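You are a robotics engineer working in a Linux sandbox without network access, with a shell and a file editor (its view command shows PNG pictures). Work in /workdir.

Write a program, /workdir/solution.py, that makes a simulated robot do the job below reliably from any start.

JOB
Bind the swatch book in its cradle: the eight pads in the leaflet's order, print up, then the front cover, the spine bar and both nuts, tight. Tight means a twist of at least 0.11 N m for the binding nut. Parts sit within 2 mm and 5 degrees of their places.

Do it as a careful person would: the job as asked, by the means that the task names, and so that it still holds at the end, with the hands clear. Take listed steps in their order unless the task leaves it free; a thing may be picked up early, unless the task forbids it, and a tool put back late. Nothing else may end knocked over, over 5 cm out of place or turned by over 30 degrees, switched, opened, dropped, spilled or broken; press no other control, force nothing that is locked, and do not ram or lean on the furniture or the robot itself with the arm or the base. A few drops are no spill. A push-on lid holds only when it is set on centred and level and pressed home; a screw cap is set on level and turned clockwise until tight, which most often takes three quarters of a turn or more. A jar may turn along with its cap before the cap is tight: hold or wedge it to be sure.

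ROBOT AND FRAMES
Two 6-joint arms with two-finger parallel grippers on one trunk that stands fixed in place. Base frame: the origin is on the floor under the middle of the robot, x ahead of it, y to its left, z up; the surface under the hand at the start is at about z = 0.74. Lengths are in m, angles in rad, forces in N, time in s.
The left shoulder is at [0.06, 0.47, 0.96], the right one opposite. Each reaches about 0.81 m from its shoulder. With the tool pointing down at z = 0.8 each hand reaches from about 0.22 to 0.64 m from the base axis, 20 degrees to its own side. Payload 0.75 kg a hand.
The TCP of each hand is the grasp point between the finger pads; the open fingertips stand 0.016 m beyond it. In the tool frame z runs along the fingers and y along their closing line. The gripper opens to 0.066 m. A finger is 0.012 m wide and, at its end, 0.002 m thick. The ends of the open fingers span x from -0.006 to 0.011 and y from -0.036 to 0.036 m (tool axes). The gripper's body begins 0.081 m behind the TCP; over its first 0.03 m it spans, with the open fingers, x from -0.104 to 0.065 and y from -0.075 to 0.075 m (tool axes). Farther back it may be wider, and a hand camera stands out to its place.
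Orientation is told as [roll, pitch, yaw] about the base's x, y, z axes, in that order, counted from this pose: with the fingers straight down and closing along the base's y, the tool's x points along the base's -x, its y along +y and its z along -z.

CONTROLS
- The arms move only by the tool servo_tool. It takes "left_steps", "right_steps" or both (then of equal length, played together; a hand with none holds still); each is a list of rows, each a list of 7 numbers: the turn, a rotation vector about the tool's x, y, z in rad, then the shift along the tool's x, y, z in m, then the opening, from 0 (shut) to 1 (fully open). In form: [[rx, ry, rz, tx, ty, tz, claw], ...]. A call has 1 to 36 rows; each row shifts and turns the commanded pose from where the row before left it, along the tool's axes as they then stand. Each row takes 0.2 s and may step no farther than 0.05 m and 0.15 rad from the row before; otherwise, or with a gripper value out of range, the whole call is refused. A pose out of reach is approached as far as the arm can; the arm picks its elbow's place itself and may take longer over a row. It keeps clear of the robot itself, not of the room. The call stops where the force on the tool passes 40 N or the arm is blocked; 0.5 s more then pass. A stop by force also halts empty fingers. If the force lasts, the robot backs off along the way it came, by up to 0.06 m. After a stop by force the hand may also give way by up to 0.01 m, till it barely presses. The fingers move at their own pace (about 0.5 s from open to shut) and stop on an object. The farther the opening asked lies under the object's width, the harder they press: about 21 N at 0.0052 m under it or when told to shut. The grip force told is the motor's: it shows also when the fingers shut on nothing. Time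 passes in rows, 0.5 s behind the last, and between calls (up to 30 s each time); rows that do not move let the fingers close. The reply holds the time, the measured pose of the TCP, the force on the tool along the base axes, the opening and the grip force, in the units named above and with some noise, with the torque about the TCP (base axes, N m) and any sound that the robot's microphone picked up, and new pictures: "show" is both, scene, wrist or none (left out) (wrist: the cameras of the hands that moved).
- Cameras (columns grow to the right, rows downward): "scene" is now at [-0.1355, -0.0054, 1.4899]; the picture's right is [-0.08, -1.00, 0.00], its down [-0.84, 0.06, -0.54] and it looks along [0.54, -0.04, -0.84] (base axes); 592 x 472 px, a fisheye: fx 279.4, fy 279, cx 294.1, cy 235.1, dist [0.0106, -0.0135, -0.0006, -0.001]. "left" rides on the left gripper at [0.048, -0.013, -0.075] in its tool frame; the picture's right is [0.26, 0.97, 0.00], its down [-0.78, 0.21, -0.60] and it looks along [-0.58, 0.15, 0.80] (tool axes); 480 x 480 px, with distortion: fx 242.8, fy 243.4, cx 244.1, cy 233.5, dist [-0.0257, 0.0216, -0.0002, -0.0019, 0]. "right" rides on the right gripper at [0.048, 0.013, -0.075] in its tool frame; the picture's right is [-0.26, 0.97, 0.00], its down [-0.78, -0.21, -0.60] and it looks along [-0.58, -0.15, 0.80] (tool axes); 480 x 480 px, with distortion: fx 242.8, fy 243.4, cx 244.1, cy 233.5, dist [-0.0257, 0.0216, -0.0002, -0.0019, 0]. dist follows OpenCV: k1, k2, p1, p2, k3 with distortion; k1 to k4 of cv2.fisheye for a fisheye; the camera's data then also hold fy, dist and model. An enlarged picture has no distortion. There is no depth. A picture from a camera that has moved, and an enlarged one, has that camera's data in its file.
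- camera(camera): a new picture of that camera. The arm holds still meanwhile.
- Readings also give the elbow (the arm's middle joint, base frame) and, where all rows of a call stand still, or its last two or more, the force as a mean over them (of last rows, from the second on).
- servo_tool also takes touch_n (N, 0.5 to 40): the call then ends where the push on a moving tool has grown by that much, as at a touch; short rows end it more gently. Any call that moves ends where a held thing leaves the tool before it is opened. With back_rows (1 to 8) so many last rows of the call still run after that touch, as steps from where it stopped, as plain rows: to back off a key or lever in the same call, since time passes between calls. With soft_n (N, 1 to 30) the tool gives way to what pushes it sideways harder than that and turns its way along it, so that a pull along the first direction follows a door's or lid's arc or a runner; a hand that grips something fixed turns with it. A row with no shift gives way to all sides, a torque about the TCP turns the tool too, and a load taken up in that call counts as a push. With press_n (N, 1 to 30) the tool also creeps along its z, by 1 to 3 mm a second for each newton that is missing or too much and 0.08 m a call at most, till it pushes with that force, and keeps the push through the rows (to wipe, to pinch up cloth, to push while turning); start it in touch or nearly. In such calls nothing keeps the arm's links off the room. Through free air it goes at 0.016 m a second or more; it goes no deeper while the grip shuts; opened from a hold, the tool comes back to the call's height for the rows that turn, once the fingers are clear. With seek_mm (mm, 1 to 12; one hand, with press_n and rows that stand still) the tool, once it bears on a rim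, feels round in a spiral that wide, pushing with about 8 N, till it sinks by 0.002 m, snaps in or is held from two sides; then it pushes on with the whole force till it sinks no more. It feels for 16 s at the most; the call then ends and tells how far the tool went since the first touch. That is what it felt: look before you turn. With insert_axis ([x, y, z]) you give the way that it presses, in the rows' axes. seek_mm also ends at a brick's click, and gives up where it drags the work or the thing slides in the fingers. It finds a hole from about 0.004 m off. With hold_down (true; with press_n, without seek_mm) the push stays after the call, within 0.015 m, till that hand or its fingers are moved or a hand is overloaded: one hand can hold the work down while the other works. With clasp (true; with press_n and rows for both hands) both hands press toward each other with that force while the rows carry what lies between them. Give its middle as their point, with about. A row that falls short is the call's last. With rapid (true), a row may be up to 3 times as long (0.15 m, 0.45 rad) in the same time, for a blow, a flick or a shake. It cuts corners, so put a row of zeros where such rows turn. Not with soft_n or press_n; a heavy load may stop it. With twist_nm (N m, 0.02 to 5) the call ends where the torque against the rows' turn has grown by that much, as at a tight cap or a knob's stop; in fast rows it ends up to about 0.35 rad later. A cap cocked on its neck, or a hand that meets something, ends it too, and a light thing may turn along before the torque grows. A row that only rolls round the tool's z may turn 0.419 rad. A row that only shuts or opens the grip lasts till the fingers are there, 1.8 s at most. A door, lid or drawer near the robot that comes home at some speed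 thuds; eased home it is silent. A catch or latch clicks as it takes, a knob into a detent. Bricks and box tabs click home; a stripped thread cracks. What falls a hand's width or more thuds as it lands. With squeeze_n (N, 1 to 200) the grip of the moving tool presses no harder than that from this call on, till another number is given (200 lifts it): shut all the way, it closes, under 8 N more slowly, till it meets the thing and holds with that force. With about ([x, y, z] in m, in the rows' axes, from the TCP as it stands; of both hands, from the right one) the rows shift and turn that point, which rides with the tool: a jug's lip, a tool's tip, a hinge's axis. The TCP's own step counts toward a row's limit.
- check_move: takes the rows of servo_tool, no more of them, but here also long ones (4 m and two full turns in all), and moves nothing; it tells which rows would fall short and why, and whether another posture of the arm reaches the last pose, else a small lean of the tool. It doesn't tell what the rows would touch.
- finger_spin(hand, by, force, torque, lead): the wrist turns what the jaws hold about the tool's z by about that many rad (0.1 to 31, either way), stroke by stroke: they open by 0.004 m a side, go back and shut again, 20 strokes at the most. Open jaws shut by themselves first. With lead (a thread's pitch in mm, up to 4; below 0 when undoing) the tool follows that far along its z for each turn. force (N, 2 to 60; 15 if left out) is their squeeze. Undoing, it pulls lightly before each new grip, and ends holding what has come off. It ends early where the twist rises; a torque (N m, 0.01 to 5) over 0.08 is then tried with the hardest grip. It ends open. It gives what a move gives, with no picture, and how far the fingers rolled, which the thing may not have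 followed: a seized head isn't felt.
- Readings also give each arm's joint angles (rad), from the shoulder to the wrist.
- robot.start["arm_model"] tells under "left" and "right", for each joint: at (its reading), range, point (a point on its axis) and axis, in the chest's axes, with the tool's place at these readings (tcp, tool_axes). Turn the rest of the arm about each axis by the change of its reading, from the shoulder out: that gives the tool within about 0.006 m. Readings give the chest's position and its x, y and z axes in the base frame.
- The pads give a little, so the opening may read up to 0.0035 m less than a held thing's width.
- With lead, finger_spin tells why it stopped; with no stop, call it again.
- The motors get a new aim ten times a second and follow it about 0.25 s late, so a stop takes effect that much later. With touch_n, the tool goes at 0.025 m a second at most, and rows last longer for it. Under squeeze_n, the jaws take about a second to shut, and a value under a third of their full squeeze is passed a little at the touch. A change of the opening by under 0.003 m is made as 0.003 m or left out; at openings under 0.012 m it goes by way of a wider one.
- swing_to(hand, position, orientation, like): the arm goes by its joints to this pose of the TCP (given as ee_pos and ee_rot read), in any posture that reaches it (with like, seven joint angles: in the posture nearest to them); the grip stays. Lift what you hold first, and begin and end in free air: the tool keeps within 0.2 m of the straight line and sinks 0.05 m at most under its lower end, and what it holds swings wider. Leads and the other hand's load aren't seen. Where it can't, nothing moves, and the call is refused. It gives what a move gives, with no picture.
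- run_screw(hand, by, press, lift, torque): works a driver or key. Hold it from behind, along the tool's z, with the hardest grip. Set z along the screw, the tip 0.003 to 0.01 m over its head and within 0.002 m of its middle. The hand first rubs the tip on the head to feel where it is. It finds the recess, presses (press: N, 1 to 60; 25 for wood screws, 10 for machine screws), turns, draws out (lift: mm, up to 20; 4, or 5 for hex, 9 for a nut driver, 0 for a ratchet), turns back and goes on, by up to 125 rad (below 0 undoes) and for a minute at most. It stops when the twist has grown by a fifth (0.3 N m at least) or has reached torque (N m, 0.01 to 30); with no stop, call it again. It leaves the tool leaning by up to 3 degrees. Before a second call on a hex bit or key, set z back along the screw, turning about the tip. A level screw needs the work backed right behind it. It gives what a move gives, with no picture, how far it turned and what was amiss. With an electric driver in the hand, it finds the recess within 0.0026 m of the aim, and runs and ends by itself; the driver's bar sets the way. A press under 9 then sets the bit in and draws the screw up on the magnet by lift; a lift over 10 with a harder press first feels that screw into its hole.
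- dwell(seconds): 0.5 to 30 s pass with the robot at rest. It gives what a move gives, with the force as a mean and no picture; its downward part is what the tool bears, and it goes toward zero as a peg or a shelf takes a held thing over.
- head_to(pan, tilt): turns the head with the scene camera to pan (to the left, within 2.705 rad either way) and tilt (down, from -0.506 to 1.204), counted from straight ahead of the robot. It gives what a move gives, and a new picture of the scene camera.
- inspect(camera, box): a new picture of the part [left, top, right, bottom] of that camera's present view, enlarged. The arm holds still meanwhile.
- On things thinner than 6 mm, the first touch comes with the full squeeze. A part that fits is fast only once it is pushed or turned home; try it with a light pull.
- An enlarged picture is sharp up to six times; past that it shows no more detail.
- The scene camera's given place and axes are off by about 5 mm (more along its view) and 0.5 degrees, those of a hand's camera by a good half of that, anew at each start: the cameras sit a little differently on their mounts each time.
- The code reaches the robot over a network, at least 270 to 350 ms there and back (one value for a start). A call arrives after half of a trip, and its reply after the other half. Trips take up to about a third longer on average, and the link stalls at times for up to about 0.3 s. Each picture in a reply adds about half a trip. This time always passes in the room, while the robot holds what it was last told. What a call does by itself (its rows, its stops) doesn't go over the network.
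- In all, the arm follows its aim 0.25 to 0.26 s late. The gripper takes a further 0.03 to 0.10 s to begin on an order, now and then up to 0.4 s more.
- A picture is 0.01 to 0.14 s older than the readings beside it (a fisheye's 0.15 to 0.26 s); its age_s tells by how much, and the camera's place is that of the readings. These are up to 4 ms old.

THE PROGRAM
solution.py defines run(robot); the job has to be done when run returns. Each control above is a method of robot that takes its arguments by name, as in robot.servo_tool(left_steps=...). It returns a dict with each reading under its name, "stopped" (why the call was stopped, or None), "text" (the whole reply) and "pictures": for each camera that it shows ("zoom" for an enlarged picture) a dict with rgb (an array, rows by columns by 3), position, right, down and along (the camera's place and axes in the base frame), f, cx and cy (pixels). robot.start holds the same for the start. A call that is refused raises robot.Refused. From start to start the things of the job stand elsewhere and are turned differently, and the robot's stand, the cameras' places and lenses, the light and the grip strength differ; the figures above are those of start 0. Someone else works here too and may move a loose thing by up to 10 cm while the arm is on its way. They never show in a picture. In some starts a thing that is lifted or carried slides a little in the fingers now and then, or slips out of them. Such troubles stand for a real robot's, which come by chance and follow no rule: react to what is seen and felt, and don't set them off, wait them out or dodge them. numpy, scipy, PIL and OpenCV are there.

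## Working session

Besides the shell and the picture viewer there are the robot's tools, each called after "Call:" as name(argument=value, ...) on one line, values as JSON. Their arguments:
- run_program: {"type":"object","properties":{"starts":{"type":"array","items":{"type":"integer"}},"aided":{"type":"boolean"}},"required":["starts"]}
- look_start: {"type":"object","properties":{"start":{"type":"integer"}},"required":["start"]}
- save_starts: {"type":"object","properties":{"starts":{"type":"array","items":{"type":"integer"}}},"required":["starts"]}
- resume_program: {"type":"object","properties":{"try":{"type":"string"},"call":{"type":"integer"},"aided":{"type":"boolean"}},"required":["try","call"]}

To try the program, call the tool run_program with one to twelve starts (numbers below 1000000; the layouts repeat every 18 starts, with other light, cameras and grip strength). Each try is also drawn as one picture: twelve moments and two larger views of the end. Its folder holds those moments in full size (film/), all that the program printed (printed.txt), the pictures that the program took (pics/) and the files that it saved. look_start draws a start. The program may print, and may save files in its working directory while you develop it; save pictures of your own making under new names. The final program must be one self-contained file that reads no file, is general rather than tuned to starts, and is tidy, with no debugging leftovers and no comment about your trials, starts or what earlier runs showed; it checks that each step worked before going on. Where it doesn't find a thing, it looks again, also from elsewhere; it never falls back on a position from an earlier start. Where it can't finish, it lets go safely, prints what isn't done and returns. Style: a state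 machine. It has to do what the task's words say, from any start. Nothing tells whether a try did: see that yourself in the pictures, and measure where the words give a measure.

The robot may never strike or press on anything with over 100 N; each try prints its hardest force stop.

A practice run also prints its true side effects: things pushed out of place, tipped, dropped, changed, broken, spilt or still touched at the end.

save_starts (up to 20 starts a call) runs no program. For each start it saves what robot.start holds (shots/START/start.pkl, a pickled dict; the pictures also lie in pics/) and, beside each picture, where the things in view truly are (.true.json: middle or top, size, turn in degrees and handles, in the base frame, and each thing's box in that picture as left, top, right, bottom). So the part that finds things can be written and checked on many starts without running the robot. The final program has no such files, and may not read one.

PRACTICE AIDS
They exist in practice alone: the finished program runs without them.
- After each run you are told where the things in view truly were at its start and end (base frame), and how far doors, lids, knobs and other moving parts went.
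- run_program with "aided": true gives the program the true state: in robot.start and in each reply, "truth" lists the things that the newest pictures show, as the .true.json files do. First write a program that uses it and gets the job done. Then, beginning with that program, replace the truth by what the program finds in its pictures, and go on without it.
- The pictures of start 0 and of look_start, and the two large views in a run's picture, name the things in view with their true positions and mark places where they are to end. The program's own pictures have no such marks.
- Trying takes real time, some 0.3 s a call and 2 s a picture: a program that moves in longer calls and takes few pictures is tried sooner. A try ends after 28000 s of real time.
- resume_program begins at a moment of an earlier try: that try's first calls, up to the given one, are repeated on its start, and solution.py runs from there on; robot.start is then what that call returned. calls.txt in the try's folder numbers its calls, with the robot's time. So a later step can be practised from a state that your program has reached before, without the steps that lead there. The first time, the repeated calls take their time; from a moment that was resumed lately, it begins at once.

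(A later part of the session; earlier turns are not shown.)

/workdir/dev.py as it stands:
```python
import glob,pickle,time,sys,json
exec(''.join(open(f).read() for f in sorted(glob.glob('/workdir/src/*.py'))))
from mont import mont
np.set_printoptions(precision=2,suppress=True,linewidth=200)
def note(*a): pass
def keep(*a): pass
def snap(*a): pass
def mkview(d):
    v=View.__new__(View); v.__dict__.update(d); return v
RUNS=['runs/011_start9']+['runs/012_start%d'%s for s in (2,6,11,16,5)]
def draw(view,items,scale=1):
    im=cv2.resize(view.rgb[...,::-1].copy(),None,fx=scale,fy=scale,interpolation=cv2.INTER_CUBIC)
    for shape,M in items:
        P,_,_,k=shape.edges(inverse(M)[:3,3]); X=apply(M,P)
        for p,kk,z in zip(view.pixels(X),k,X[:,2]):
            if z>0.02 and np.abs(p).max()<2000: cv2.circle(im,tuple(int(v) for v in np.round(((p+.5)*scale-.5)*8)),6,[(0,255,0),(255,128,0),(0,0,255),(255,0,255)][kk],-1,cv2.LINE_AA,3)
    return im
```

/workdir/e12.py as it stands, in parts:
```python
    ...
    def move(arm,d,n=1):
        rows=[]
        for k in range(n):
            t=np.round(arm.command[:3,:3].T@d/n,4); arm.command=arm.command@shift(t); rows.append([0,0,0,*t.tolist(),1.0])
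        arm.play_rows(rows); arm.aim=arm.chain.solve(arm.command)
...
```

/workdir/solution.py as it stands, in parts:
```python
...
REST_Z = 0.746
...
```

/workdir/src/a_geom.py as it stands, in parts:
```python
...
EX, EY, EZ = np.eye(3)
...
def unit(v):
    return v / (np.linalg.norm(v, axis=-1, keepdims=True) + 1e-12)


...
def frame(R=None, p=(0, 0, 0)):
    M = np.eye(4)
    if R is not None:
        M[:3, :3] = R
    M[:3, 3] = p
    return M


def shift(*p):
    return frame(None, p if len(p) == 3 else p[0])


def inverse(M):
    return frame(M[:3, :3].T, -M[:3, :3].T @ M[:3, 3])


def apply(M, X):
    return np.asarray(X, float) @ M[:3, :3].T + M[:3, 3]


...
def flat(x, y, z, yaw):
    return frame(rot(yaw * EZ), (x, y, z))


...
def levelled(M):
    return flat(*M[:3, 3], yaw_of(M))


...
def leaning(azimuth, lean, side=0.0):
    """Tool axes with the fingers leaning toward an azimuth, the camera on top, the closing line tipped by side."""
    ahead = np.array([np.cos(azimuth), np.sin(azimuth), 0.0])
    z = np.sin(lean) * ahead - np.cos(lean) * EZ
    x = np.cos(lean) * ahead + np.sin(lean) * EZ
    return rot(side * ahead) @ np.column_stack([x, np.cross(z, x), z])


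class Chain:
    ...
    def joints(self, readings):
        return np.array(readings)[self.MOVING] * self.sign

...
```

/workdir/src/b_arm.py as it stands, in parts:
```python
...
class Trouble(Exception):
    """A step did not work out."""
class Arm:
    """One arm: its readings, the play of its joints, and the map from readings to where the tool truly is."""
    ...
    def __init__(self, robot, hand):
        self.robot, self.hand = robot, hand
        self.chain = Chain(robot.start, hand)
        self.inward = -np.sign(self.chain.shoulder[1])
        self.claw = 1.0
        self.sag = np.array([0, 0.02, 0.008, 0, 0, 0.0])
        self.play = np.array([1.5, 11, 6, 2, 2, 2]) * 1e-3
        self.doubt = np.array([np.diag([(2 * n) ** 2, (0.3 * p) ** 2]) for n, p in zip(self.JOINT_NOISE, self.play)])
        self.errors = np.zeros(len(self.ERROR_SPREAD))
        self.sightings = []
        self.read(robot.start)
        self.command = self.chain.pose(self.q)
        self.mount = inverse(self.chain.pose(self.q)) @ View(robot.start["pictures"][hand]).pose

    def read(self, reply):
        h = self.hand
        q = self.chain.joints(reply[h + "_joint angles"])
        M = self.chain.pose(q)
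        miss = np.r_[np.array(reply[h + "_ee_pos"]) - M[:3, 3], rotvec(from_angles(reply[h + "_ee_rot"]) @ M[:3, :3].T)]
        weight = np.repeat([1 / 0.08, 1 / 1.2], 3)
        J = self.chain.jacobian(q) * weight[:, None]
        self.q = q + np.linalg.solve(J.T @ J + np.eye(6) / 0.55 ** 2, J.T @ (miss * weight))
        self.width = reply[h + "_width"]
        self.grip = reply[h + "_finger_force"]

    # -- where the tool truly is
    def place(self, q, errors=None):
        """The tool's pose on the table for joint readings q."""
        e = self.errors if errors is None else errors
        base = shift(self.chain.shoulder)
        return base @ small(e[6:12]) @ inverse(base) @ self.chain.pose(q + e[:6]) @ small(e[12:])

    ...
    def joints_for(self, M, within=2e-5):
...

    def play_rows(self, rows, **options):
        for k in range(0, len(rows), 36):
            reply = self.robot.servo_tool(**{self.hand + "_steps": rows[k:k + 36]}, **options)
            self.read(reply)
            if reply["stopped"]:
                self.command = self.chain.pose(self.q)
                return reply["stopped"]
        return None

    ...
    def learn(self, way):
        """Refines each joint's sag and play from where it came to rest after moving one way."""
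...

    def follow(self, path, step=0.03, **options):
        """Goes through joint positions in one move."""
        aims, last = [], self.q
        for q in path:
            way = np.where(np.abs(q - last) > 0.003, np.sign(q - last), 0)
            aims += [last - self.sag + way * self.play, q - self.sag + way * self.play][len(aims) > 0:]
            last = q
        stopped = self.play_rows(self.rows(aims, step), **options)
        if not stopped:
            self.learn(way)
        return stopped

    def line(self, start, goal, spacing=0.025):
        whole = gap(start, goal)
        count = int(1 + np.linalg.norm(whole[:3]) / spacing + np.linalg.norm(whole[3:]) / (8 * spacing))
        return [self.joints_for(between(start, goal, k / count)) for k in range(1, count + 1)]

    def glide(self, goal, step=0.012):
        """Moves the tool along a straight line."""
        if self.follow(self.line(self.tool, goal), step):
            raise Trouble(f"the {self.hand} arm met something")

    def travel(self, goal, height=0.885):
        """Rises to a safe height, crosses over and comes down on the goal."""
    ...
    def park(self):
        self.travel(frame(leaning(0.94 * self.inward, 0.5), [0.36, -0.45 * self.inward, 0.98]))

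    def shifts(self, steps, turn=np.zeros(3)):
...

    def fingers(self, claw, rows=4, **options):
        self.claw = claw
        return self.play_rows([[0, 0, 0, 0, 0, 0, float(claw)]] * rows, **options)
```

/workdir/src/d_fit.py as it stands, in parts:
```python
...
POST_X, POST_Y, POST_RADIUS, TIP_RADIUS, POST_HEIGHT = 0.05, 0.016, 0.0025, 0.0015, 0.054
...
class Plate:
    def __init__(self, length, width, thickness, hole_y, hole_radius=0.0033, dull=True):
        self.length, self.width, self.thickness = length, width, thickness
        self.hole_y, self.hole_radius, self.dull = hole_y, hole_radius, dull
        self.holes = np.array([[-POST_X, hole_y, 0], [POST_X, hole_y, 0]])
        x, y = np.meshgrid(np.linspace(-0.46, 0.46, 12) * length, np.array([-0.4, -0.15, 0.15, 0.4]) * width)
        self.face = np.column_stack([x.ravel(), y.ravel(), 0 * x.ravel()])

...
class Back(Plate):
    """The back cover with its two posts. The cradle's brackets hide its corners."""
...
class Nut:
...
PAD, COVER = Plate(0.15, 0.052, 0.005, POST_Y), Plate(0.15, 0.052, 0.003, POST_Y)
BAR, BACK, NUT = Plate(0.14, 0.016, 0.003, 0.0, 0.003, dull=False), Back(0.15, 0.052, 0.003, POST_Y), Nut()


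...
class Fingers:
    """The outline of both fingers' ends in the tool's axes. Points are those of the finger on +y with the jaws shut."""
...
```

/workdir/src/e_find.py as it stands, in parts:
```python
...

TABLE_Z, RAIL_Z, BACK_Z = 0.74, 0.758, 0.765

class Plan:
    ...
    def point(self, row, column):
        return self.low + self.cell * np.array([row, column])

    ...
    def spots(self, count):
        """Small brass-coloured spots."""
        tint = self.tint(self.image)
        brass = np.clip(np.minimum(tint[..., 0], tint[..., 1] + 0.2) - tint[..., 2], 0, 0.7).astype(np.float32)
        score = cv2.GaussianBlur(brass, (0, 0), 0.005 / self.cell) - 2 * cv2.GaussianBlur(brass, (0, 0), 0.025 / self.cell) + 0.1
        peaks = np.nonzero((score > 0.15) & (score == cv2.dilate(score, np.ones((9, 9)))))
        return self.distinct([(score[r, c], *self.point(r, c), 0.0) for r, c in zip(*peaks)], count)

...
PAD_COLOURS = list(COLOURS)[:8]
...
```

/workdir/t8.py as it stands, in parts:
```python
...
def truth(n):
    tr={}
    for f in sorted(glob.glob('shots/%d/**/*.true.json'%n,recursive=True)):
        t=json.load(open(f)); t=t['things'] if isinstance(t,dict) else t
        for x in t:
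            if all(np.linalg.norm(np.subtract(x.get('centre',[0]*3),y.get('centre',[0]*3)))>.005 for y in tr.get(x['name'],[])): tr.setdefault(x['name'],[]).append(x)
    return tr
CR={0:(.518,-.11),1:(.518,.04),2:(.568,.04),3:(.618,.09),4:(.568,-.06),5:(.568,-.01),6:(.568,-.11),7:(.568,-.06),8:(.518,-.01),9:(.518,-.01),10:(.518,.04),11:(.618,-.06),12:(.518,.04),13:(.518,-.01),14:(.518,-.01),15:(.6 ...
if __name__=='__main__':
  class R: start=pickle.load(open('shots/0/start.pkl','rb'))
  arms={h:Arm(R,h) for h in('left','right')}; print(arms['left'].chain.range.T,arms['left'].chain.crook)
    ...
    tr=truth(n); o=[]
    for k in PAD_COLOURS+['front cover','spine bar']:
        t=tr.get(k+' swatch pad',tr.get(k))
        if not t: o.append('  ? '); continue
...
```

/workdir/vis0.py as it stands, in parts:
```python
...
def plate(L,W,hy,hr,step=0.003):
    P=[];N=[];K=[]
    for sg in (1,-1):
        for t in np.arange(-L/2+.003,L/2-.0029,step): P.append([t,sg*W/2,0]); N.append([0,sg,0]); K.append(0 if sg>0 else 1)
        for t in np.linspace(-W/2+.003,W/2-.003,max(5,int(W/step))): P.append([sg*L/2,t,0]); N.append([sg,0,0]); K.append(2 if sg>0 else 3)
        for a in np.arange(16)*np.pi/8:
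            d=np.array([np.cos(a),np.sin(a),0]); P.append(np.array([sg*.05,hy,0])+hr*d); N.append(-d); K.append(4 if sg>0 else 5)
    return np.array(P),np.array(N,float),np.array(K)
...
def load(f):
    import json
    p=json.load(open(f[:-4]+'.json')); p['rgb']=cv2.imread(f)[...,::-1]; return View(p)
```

```bash
cd /workdir && cp -r src src_v1 && cat > src/f_grasp.py <<'E'


# ---------------------------------------------------------------- choosing grasps

TOE = shift(Fingers.TOE)
UNDERSIDE = np.array([[x, side * y, z] for side in (1, -1) for x, y, z in (
    (-0.103, 0.021, -0.095), (-0.07, 0.021, -0.085), (-0.045, 0.02, -0.075), (-0.03, 0.075, -0.081))])
OPEN_FINGERS = np.array([[x, side * y, z] for side in (1, -1) for x, y, z in ((0.0, 0.02, 0.015), (-0.006, 0.024, 0.0), (0.01, 0.02, 0.015))])


class Ground:
    """How high things stand on the table: boxes given by the pose of their top face, their length and their width."""

    def __init__(self, level, boxes=()):
        self.level, self.boxes = level, [(inverse(levelled(M)), np.array([length, width]) / 2, M[2, 3]) for M, length, width in boxes]

    def under(self, points, near=0.0):
        height = np.full(len(points), self.level)
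        for back, half, top in self.boxes:
            height = np.where((np.abs(apply(back, points)[:, :2]) < half + near).all(1), np.maximum(height, top), height)
        return height

    def clearance(self, points, near):
        return (points[:, 2] - self.under(points, near)).min()


def plate_grasp(shape, end, offset, lean, side, room):
    """The tool's pose in a plate's axes, gripping its long edges with the fingers pointing along end * x.

    offset is from the middle toward the hand, side tips the wrist toward -y, and room is what is free under the plate."""
    R = leaning(0 if end > 0 else np.pi, lean, end * side)
    drop = (shape.width * np.cos(side) + shape.thickness * abs(np.sin(side))) * abs(np.sin(side))
    depth = min(max(0.0035, shape.thickness + 0.002 - drop / 2), shape.thickness + room - drop - 0.0005)
    if depth < min(0.003, 0.8 * shape.thickness):
        return None
    down = unit(R[2, 1] * R[:, 1] - EZ)
    toe = np.array([-end * offset, 0, -shape.thickness / 2]) + down * (depth - shape.thickness / 2 + drop / 2) / np.cos(side)
    return frame(R, toe) @ inverse(TOE)


def nut_grasp(lean, depth=0.009):
    """The tool's pose in a nut's axes; x is the way the fingers lean."""
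    return frame(leaning(0, lean), -depth * EZ) @ inverse(TOE)


def strain(arm, tool, ground):
    """A cost for a tool pose: how near it is to the arm's limits, and its housing to the things on the table."""
    clear = ground.clearance(apply(tool, UNDERSIDE), 0.012)
    if clear < 0.001:
        return np.inf
    q = arm.joints_for(tool, 0.001)
    margin = arm.margin(q)
    if margin < 0.012:
        return np.inf
    straight = max(0.0, 0.9 - q[2] + arm.chain.crook) / 0.15
    return (max(0.0, 0.09 - margin) / 0.025) ** 2 + straight ** 2 + (max(0.0, 0.02 - clear) / 0.01) ** 2


def best_grasp(arm, shape, poses, room, nearest=0.0):
    """The cost and the grasp that suit an arm best for a plate at all of these poses, no nearer to its middle than given."""
    sides = (0, 3, 6, 10, 14, 18) if shape.width < 0.03 else (0, 3, 6, 8)
    options = sorted(((side * np.sqrt(shape.width) / 0.9) ** 2 + ((offset - 0.03) / 0.022) ** 2 + ((lean - 30) / 12) ** 2, offset, lean, side)
                     for offset in shape.grips if offset >= nearest for lean in (24, 30, 35, 39, 43, 47, 52) for side in sides)
    end = np.sign(arm.inward * poses[0][1, 0])
    toward = np.sign(poses[0][:3, 1] @ (poses[0][:3, 3] - arm.chain.shoulder))
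    best, ground = (np.inf, None), Ground(RAIL_Z + PAD.thickness)
    for cost, offset, lean, side in options:
        if cost >= best[0]:
            break
        grasp = plate_grasp(shape, end, offset, np.radians(lean), np.radians(toward * side), room)
        for M in poses if grasp is not None else ():
            if cost < best[0]:
                cost += strain(arm, M @ grasp, ground)
        if grasp is not None and cost < best[0]:
            best = cost, grasp
            chosen = offset, lean, side  #DEV
    note("  grasp", arm.hand, len(poses), best[0], chosen if best[1] is not None else None)  #DEV
    return best


def best_azimuth(arm, point, lean, ground):
    """The cost and the nut's axes that suit an arm best for a nut whose top is at a point."""
    options = []
    for degrees in range(-30, 121, 5):
        M = flat(*point, arm.inward * np.radians(degrees))
        tool = M @ nut_grasp(lean)
        crowded = sum(ground.clearance(apply(tool, OPEN_FINGERS), near) < 0 for near in (0.0, 0.004, 0.008))
        options.append((strain(arm, tool, ground) + 3 * crowded + ((degrees - 70) / 60) ** 2, M))
    return min(options, key=lambda o: o[0])


def best_stroke(arm, point, ground):
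    """The cost, the lean, and the first and last azimuth of the best clockwise swing with the fingertips at a point."""
    azimuths = np.sort(arm.inward * np.radians(np.arange(-10, 111, 2.0)))[::-1]
    best = np.inf, None, None
    for lean in np.radians([25, 33, 40, 46, 50, 54]):
        tools = [flat(*point, a) @ nut_grasp(lean, 0.0) for a in azimuths]
        costs = np.array([strain(arm, tool, ground) for tool in tools])
        rolls = np.array([arm.joints_for(tool, 0.001)[5] for tool in tools])
        for count in (16, 13, 11, 9, 7):
            for k in range(len(azimuths) - count):
                part = slice(k, k + count + 1)
                cost = costs[part].max() + 1.2 * (16 - count) + ((lean - 0.58) / 0.2) ** 2
                if cost < best[0] and np.ptp(rolls[part]) < 2:
                    best = cost, lean, azimuths[[k, k + count]]
    return best


class Winder:
    """Turns a nut on its post by swinging the leaning hand to and fro about it. End 0 is where a stroke begins."""

    OPEN = 0.52

    def __init__(self, arm, point, lean, azimuths):
        self.arm, self.grasp, self.azimuths = arm, nut_grasp(lean, 0.0), azimuths
        self.spots, self.leads = np.array([point, point]), np.zeros((2, 3))
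        self.turned, self.twists = 0.0, []

    def pose(self, share, offset):
        weights = np.array([1 - share, share])
        return flat(*(weights @ self.spots + offset), weights @ self.azimuths) @ self.grasp

    def swing(self, end, lift):
        """Swings to one end with the fingertips lifted by so much; gives the shift by which they miss their place."""
        arm = self.arm
        path = [arm.joints_for(self.pose(share, self.leads[end] + lift * EZ)) for share in np.linspace(1 - end, end, 6)[1:]]
        if arm.follow(path, 0.025, free=False, squeeze_n=200):
            raise Trouble(f"the {arm.hand} arm met something")
        return self.spots[end] + lift * EZ - (arm.tool @ TOE)[:3, 3]

    def practise(self, end, lift=0.0, gain=0.7):
        """Swings with open fingers and makes up for the miss in later swings; True if they stand well."""
        self.arm.claw = self.OPEN
        miss = self.swing(end, lift)
        self.leads[end] = np.clip(self.leads[end] + gain * np.clip(miss, -0.005, 0.005), -0.012, 0.012)
        note("  practise", end, lift, miss * 1e3, self.leads[end] * 1e3, self.twist())  #DEV
        return np.hypot(*miss[:2]) < 0.002 and abs(miss[2]) < 0.0015

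    def twist(self):
        """The torque against a clockwise turn about the post, with what the joints' friction adds."""
        arm = self.arm
        return (arm.moment + np.cross(arm.tool[:3, 3] - self.spots[1], arm.force))[2]

    def stroke(self):
        """Grips, turns and swings back; gives by how much the twist lay over that of the loose nut."""
        self.arm.claw = 0.0
        miss = self.swing(1, -0.001)
        note("  stroke", len(self.twists), miss * 1e3, self.arm.force, self.arm.moment, self.twist(), self.arm.width)  #DEV
        if abs(self.arm.width - NUT.width) > 0.005:
            raise Trouble("the nut isn't in the fingers")
        self.turned += self.azimuths[0] - self.azimuths[1]
        self.twists.append(self.twist())
        return self.twists[-1] - np.median(self.twists[:max(3, len(self.twists) - 5)][-20:])
E
python3 - <<'E'
import re
p='/workdir/src/b_arm.py'; s=open(p).read()
s=s.replace("""        self.claw = 1.0
        self.sag""","""        self.claw = self.told_claw = 1.0
        self.parked, self.held = False, None
        self.sag""")
s=s.replace("""        self.width = reply[h + "_width"]
        self.grip = reply[h + "_finger_force"]
""","""        self.width, self.force, self.moment = reply[h + "_width"], np.array(reply[h + "_contact_force"]), np.array(reply[h + "_moment"])
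""")
s=s.replace("""    def play_rows(self, rows, **options):
        for k""","""    def play_rows(self, rows, **options):
        \"\"\"Sends rows, after one for the fingers if their opening is new; gives why the arm stopped, or None.\"\"\"
        if self.claw != self.told_claw:
            rows = [[0, 0, 0, 0, 0, 0, float(self.claw)]] + rows
        self.told_claw, self.parked = self.claw, False
        for k""")
s=s.replace('''    def follow(self, path, step=0.03, **options):
        """Goes through joint positions in one move."""''','''    def follow(self, path, step=0.03, free=True, **options):
        """Goes through joint positions in one move; one through free air also tells about the joints."""''')
s=s.replace("""        if not stopped:
            self.learn(way)""","""        if free and not stopped:
            self.learn(way)""")
s=s.replace('''    def glide(self, goal, step=0.012):
        """Moves the tool along a straight line."""
        if self.follow(self.line(self.tool, goal), step):''','''    def glide(self, goal, step=0.012, free=True):
        """Moves the tool along a straight line."""
        if self.follow(self.line(self.tool, goal), step, free):''')
s=s.replace('''        self.travel(frame(leaning(0.94 * self.inward, 0.5), [0.36, -0.45 * self.inward, 0.98]))
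''','''        if not self.parked:
            self.travel(frame(leaning(0.94 * self.inward, 0.5), [0.36, -0.45 * self.inward, 0.98]))
            self.parked = True
''')
s=s.replace('''    def fingers(self, claw, rows=4, **options):
        self.claw = claw
        return self.play_rows([[0, 0, 0, 0, 0, 0, float(claw)]] * rows, **options)''','''    def fingers(self, claw, rows=3, **options):
        self.claw = claw
        self.play_rows([[0, 0, 0, 0, 0, 0, float(claw)]] * rows, **options)

    def claw_for(self, shape, gap):
        return min(1.0, (shape.width + 2 * gap) / self.FULL_WIDTH)''')
open(p,'w').write(s)
p='/workdir/src/d_fit.py'; s=open(p).read()
s=s.replace("""    def __init__(self, length, width, thickness, hole_y, hole_radius=0.0033, dull=True):
        self.length, self.width, self.thickness = length, width, thickness
""","""    def __init__(self, length, width, thickness, hole_y, hole_radius=0.0033, dull=True, grips=(0.03, 0.04, 0.05, 0.058, 0.066)):
        self.length, self.width, self.thickness, self.grips = length, width, thickness, grips
""")
s=s.replace("""BAR, BACK, NUT = Plate(0.14, 0.016, 0.003, 0.0, 0.003, dull=False), Back(0.15, 0.052, 0.003, POST_Y), Nut()
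""","""BAR = Plate(0.14, 0.016, 0.003, 0.0, 0.003, dull=False, grips=(0.018, 0.052, 0.062))
BACK, NUT, RAIL = Back(0.15, 0.052, 0.003, POST_Y), Nut(), Plate(0.1, 0.024, 0.005, 0.0, grips=(0.01, 0.03))
""")
open(p,'w').write(s)
p='/workdir/src/e_find.py'; s=open(p).read()
s=s.replace("TABLE_Z, RAIL_Z, BACK_Z = 0.74, 0.758, 0.765","TABLE_Z, REST_Z, RAIL_Z, BACK_Z, RAIL_PITCH = 0.74, 0.746, 0.758, 0.765, 0.084")
open(p,'w').write(s)
E
cat > t12.py <<'E'
exec(open('t8.py').read().split("if __name__")[0].replace("sorted(glob.glob('/workdir/src/*.py'))","X"))
class R: start=pickle.load(open('shots/0/start.pkl','rb'))
arms=[Arm(R,h) for h in('left','right')]
last=[None]
def note(*a): last[0]=a[-1]
for n in (3,11,15,4,6,16,2,9):
    tr=truth(n); back=flat(*CR[n],.765,-np.pi/2); print(n,CR[n])
    for i,k in enumerate(PAD_COLOURS+['front cover','spine bar']):
        t=tr.get(k+' swatch pad',tr.get(k)); sh={8:COVER,9:BAR}.get(i,PAD)
        if not t: continue
        M=flat(*t[0]['centre'][:2],.758+sh.thickness,np.radians(t[0]['yaw'])); h=.005*i
        seats=[back@shift(0,POST_Y-sh.hole_y,z+sh.thickness) for z in (h+.003,.057)]
        o=''; t0=time.time()
        for a in arms:
            for poses,room,nr in (([M]+seats,.006,0),([M],.011,.05),(seats,.006,0)):
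                c,_=best_grasp(a,sh,poses,room,nr); o+=' %5.1f %-14s'%(c,str(last[0]).replace(' ',''))
            o+=' |'
        if n in (3,11) or i in (0,2,5): print('  %-7s'%k[:7],np.array(t[0]['centre'][:2]),o,'%.1fs'%(time.time()-t0))
    for e in (1,-1):
        p=apply(back,[e*.05,.016,.0485]); o=''
        g=Ground(.765,[(back@shift(0,0,.045),.15,.052),(back@shift(-e*.05,.016,.06),.02,.02)]); t0=time.time()
        for a in arms:
            c,l,az=best_stroke(a,p,g); o+=' | '+a.hand+(' %.1f lean %.0f %.0f..%.0f'%(c,*np.degrees([l,*az])) if l else ' -')
            o+=' place '+' '.join('%d:%.1f'%(l,best_azimuth(a,p+.017*EZ,np.radians(l),g)[0]) for l in (33,40,45))
        print('   post',p,o,'%.1fs'%(time.time()-t0))
E
python3 t12.py
```

```text
3 (0.618, 0.09)
  purple  [ 0.57 -0.14]    inf None             inf None             9.4 (0.058,39,8)   |   inf None             1.2 (0.05,30,0)      inf None           | 0.3s
  blue    [0.51 0.3 ]   10.0 (0.058,35,8)     0.8 (0.05,30,0)      9.2 (0.058,43,6)   |   inf None             inf None             inf None           | 0.3s
  green   [0.66 0.36]   10.0 (0.058,35,8)     0.8 (0.05,30,0)      9.1 (0.058,43,6)   |   inf None             inf None             inf None           | 0.3s
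  yellow  [ 0.41 -0.16]   10.0 (0.058,35,8)     2.0 (0.05,39,0)      9.0 (0.058,43,6)   |   inf None             0.8 (0.05,30,0)      inf None           | 0.3s
  orange  [0.43 0.27]   10.0 (0.058,35,8)     0.8 (0.05,30,0)      9.0 (0.058,43,6)   |   inf None             inf None             inf None           | 0.3s
  red     [ 0.66 -0.13]    inf None             inf None             9.0 (0.058,43,6)   |   inf None             inf None             inf None           | 0.4s
  pink    [0.58 0.33]   10.0 (0.058,35,8)     0.8 (0.05,30,0)      8.9 (0.058,43,6)   |   inf None             inf None             inf None           | 0.3s
  white   [ 0.49 -0.15]   13.3 (0.066,39,8)    10.0 (0.066,39,6)     8.9 (0.058,43,6)   |   inf None             0.8 (0.05,30,0)      inf None           | 0.3s
  front c [0.42 0.07]   10.3 (0.066,39,6)     0.8 (0.05,30,0)      8.9 (0.058,43,6)   |   inf None             0.9 (0.05,30,0)      inf None           | 0.2s
  spine b [0.5  0.09]   10.5 (0.062,35,14)    1.0 (0.052,30,0)     8.8 (0.052,39,14)  |   inf None             8.8 (0.062,35,14)    inf None           | 0.3s
   post [0.63 0.04 0.81]  | left 9.7 lean 50 -8..-34 place 33:inf 40:5.1 45:1.7 | right - place 33:inf 40:inf 45:inf 1.0s
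   post [0.63 0.14 0.81]  | left 0.7 lean 40 6..-26 place 33:0.3 40:0.0 45:0.0 | right - place 33:inf 40:inf 45:inf 0.9s
11 (0.618, -0.06)
  purple  [ 0.59 -0.27]    inf None             inf None             inf None           |  14.2 (0.066,39,8)     1.3 (0.05,30,0)     13.4 (0.066,39,8)   | 0.3s
  blue    [0.49 0.19]    inf None             0.8 (0.05,30,0)      inf None           |  20.2 (0.066,43,6)    10.9 (0.066,43,0)    12.9 (0.066,43,8)   | 0.3s
  green   [0.65 0.12]    inf None             inf None             inf None           |   inf None             inf None            12.7 (0.066,43,8)   | 0.4s
  yellow  [ 0.43 -0.29]    inf None             inf None             inf None           |  14.1 (0.066,39,8)     0.8 (0.05,30,0)     12.7 (0.066,43,8)   | 0.3s
  orange  [0.41 0.22]    inf None             0.8 (0.05,30,0)      inf None           |  27.7 (0.066,43,3)     7.6 (0.066,39,0)    12.6 (0.066,43,8)   | 0.3s
  red     [ 0.68 -0.26]    inf None             inf None             inf None           |   inf None             inf None            12.6 (0.066,43,8)   | 0.4s
  pink    [0.57 0.15]    inf None             6.7 (0.05,24,6)      inf None           |   inf None             inf None            12.6 (0.058,47,8)   | 0.4s
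  white   [ 0.51 -0.28]    inf None             inf None             inf None           |  14.0 (0.066,39,8)     0.8 (0.05,30,0)     12.5 (0.058,47,8)   | 0.4s
  front c [ 0.44 -0.06]    inf None             2.9 (0.05,35,3)      inf None           |  18.2 (0.066,39,6)     1.1 (0.05,24,0)     12.7 (0.066,47,6)   | 0.3s
  spine b [ 0.52 -0.09]    inf None             inf None             inf None           |  18.5 (0.062,39,14)    1.0 (0.052,30,0)    11.5 (0.062,39,18)  | 0.3s
   post [ 0.63 -0.11  0.81]  | left - place 33:inf 40:inf 45:inf | right 2.6 lean 40 68..36 place 33:1.2 40:0.1 45:0.0 0.9s
   post [ 0.63 -0.01  0.81]  | left 20.0 lean 54 -20..-38 place 33:inf 40:inf 45:19.6 | right 16.1 lean 54 34..12 place 33:inf 40:22.1 45:6.5 1.1s
15 (0.618, -0.06)
  purple  [ 0.59 -0.28]    inf None             inf None             inf None           |  14.2 (0.066,39,8)     0.8 (0.05,30,0)     13.4 (0.066,39,8)   | 0.3s
  green   [0.66 0.14]    inf None             inf None             inf None           |   inf None             inf None            12.7 (0.066,43,8)   | 0.4s
  red     [ 0.68 -0.3 ]    inf None             inf None             inf None           |  15.2 (0.066,39,8)     5.8 (0.05,35,6)     12.6 (0.066,43,8)   | 0.4s
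   post [ 0.63 -0.11  0.81]  | left - place 33:inf 40:inf 45:inf | right 2.6 lean 40 68..36 place 33:1.2 40:0.1 45:0.0 0.9s
   post [ 0.63 -0.01  0.81]  | left 20.0 lean 54 -20..-38 place 33:inf 40:inf 45:19.6 | right 16.1 lean 54 34..12 place 33:inf 40:22.1 45:6.5 1.1s
4 (0.568, -0.06)
  purple  [ 0.55 -0.3 ]    inf None             inf None            19.1 (0.066,43,8)   |   1.8 (0.04,35,3)      0.8 (0.05,30,0)      1.6 (0.04,39,3)    | 0.2s
  green   [0.65 0.12]    inf None             inf None            16.9 (0.066,47,8)   |   inf None             inf None             1.6 (0.04,39,3)    | 0.3s
  red     [ 0.63 -0.3 ]    inf None             inf None            15.5 (0.066,52,6)   |   2.6 (0.04,35,3)      2.2 (0.05,30,3)      1.6 (0.04,39,3)    | 0.2s
   post [ 0.58 -0.11  0.81]  | left - place 33:inf 40:inf 45:inf | right 0.0 lean 33 72..40 place 33:0.0 40:0.0 45:0.0 0.8s
   post [ 0.58 -0.01  0.81]  | left 7.1 lean 50 -44..-76 place 33:18.0 40:3.1 45:0.8 | right 5.0 lean 46 38..6 place 33:5.7 40:0.9 45:0.1 0.7s
6 (0.568, -0.11)
  purple  [ 0.56 -0.33]    inf None             inf None             inf None           |   0.2 (0.03,35,0)      0.8 (0.05,30,0)      0.2 (0.03,35,0)    | 0.2s
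  green   [0.62 0.2 ]    inf None             0.8 (0.05,30,0)      inf None           |   inf None             inf None             0.2 (0.03,35,0)    | 0.3s
  red     [ 0.64 -0.34]    inf None             inf None             inf None           |   0.7 (0.03,30,3)      1.2 (0.05,30,0)      0.2 (0.03,35,0)    | 0.2s
   post [ 0.58 -0.16  0.81]  | left - place 33:inf 40:inf 45:inf | right 0.0 lean 33 82..50 place 33:0.0 40:0.0 45:0.0 0.8s
   post [ 0.58 -0.06  0.81]  | left 17.9 lean 54 -26..-44 place 33:inf 40:inf 45:14.6 | right 0.9 lean 40 74..42 place 33:0.3 40:0.0 45:0.0 0.8s
16 (0.568, 0.09)
  purple  [ 0.55 -0.13]    inf None             inf None             0.7 (0.04,35,0)    |   inf None             0.8 (0.05,30,0)      inf None           | 0.3s
  green   [0.61 0.34]    0.7 (0.04,35,0)      0.8 (0.05,30,0)      0.7 (0.04,35,0)    |   inf None             inf None             inf None           | 0.2s
  red     [ 0.64 -0.14]    inf None             inf None             0.7 (0.04,35,0)    |   inf None             6.0 (0.05,35,6)     31.5 (0.066,52,8)   | 0.3s
   post [0.58 0.04 0.81]  | left 2.5 lean 40 -4..-36 place 33:1.1 40:0.1 45:0.0 | right 14.2 lean 50 68..46 place 33:inf 40:14.6 45:4.6 0.7s
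   post [0.58 0.14 0.81]  | left 0.0 lean 33 10..-22 place 33:0.0 40:0.0 45:0.0 | right - place 33:inf 40:inf 45:inf 0.8s
2 (0.568, 0.04)
  purple  [ 0.54 -0.19]    inf None             inf None             2.7 (0.05,39,3)    |  14.5 (0.066,39,8)     0.8 (0.05,30,0)     13.1 (0.066,43,8)   | 0.3s
  green   [0.63 0.31]    3.2 (0.05,39,3)      1.0 (0.05,30,0)      2.7 (0.04,43,3)    |   inf None             inf None            12.1 (0.066,47,6)   | 0.2s
  red     [ 0.62 -0.18]    inf None             inf None             2.6 (0.04,43,3)    |  16.6 (0.066,39,8)     6.6 (0.05,30,6)     11.1 (0.066,47,6)   | 0.3s
   post [ 0.58 -0.01  0.81]  | left 7.4 lean 50 -8..-40 place 33:18.0 40:3.1 45:0.8 | right 4.7 lean 46 76..44 place 33:5.7 40:0.9 45:0.1 0.7s
   post [0.58 0.09 0.81]  | left 0.5 lean 33 -0..-32 place 33:0.0 40:0.0 45:0.0 | right - place 33:inf 40:inf 45:inf 0.8s
9 (0.518, -0.01)
  purple  [ 0.49 -0.21]    inf None             inf None             0.9 (0.04,39,0)    |   0.4 (0.04,35,0)      0.8 (0.05,30,0)      0.4 (0.04,35,0)    | 0.1s
  green   [0.58 0.19]    1.1 (0.04,35,3)      0.8 (0.05,30,0)      0.9 (0.04,39,0)    |   inf None             inf None             0.4 (0.04,35,0)    | 0.1s
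  red     [ 0.57 -0.23]    inf None             inf None             0.9 (0.04,39,0)    |   0.4 (0.04,35,0)      0.8 (0.05,30,0)      0.4 (0.04,35,0)    | 0.1s
   post [ 0.53 -0.06  0.81]  | left 7.4 lean 50 -14..-46 place 33:18.3 40:3.1 45:0.8 | right 0.0 lean 33 82..50 place 33:0.0 40:0.0 45:0.0 0.5s
   post [0.53 0.04 0.81]  | left 0.1 lean 33 -6..-38 place 33:0.0 40:0.0 45:0.0 | right 4.6 lean 46 82..50 place 33:5.2 40:0.7 45:0.1 0.5s
```

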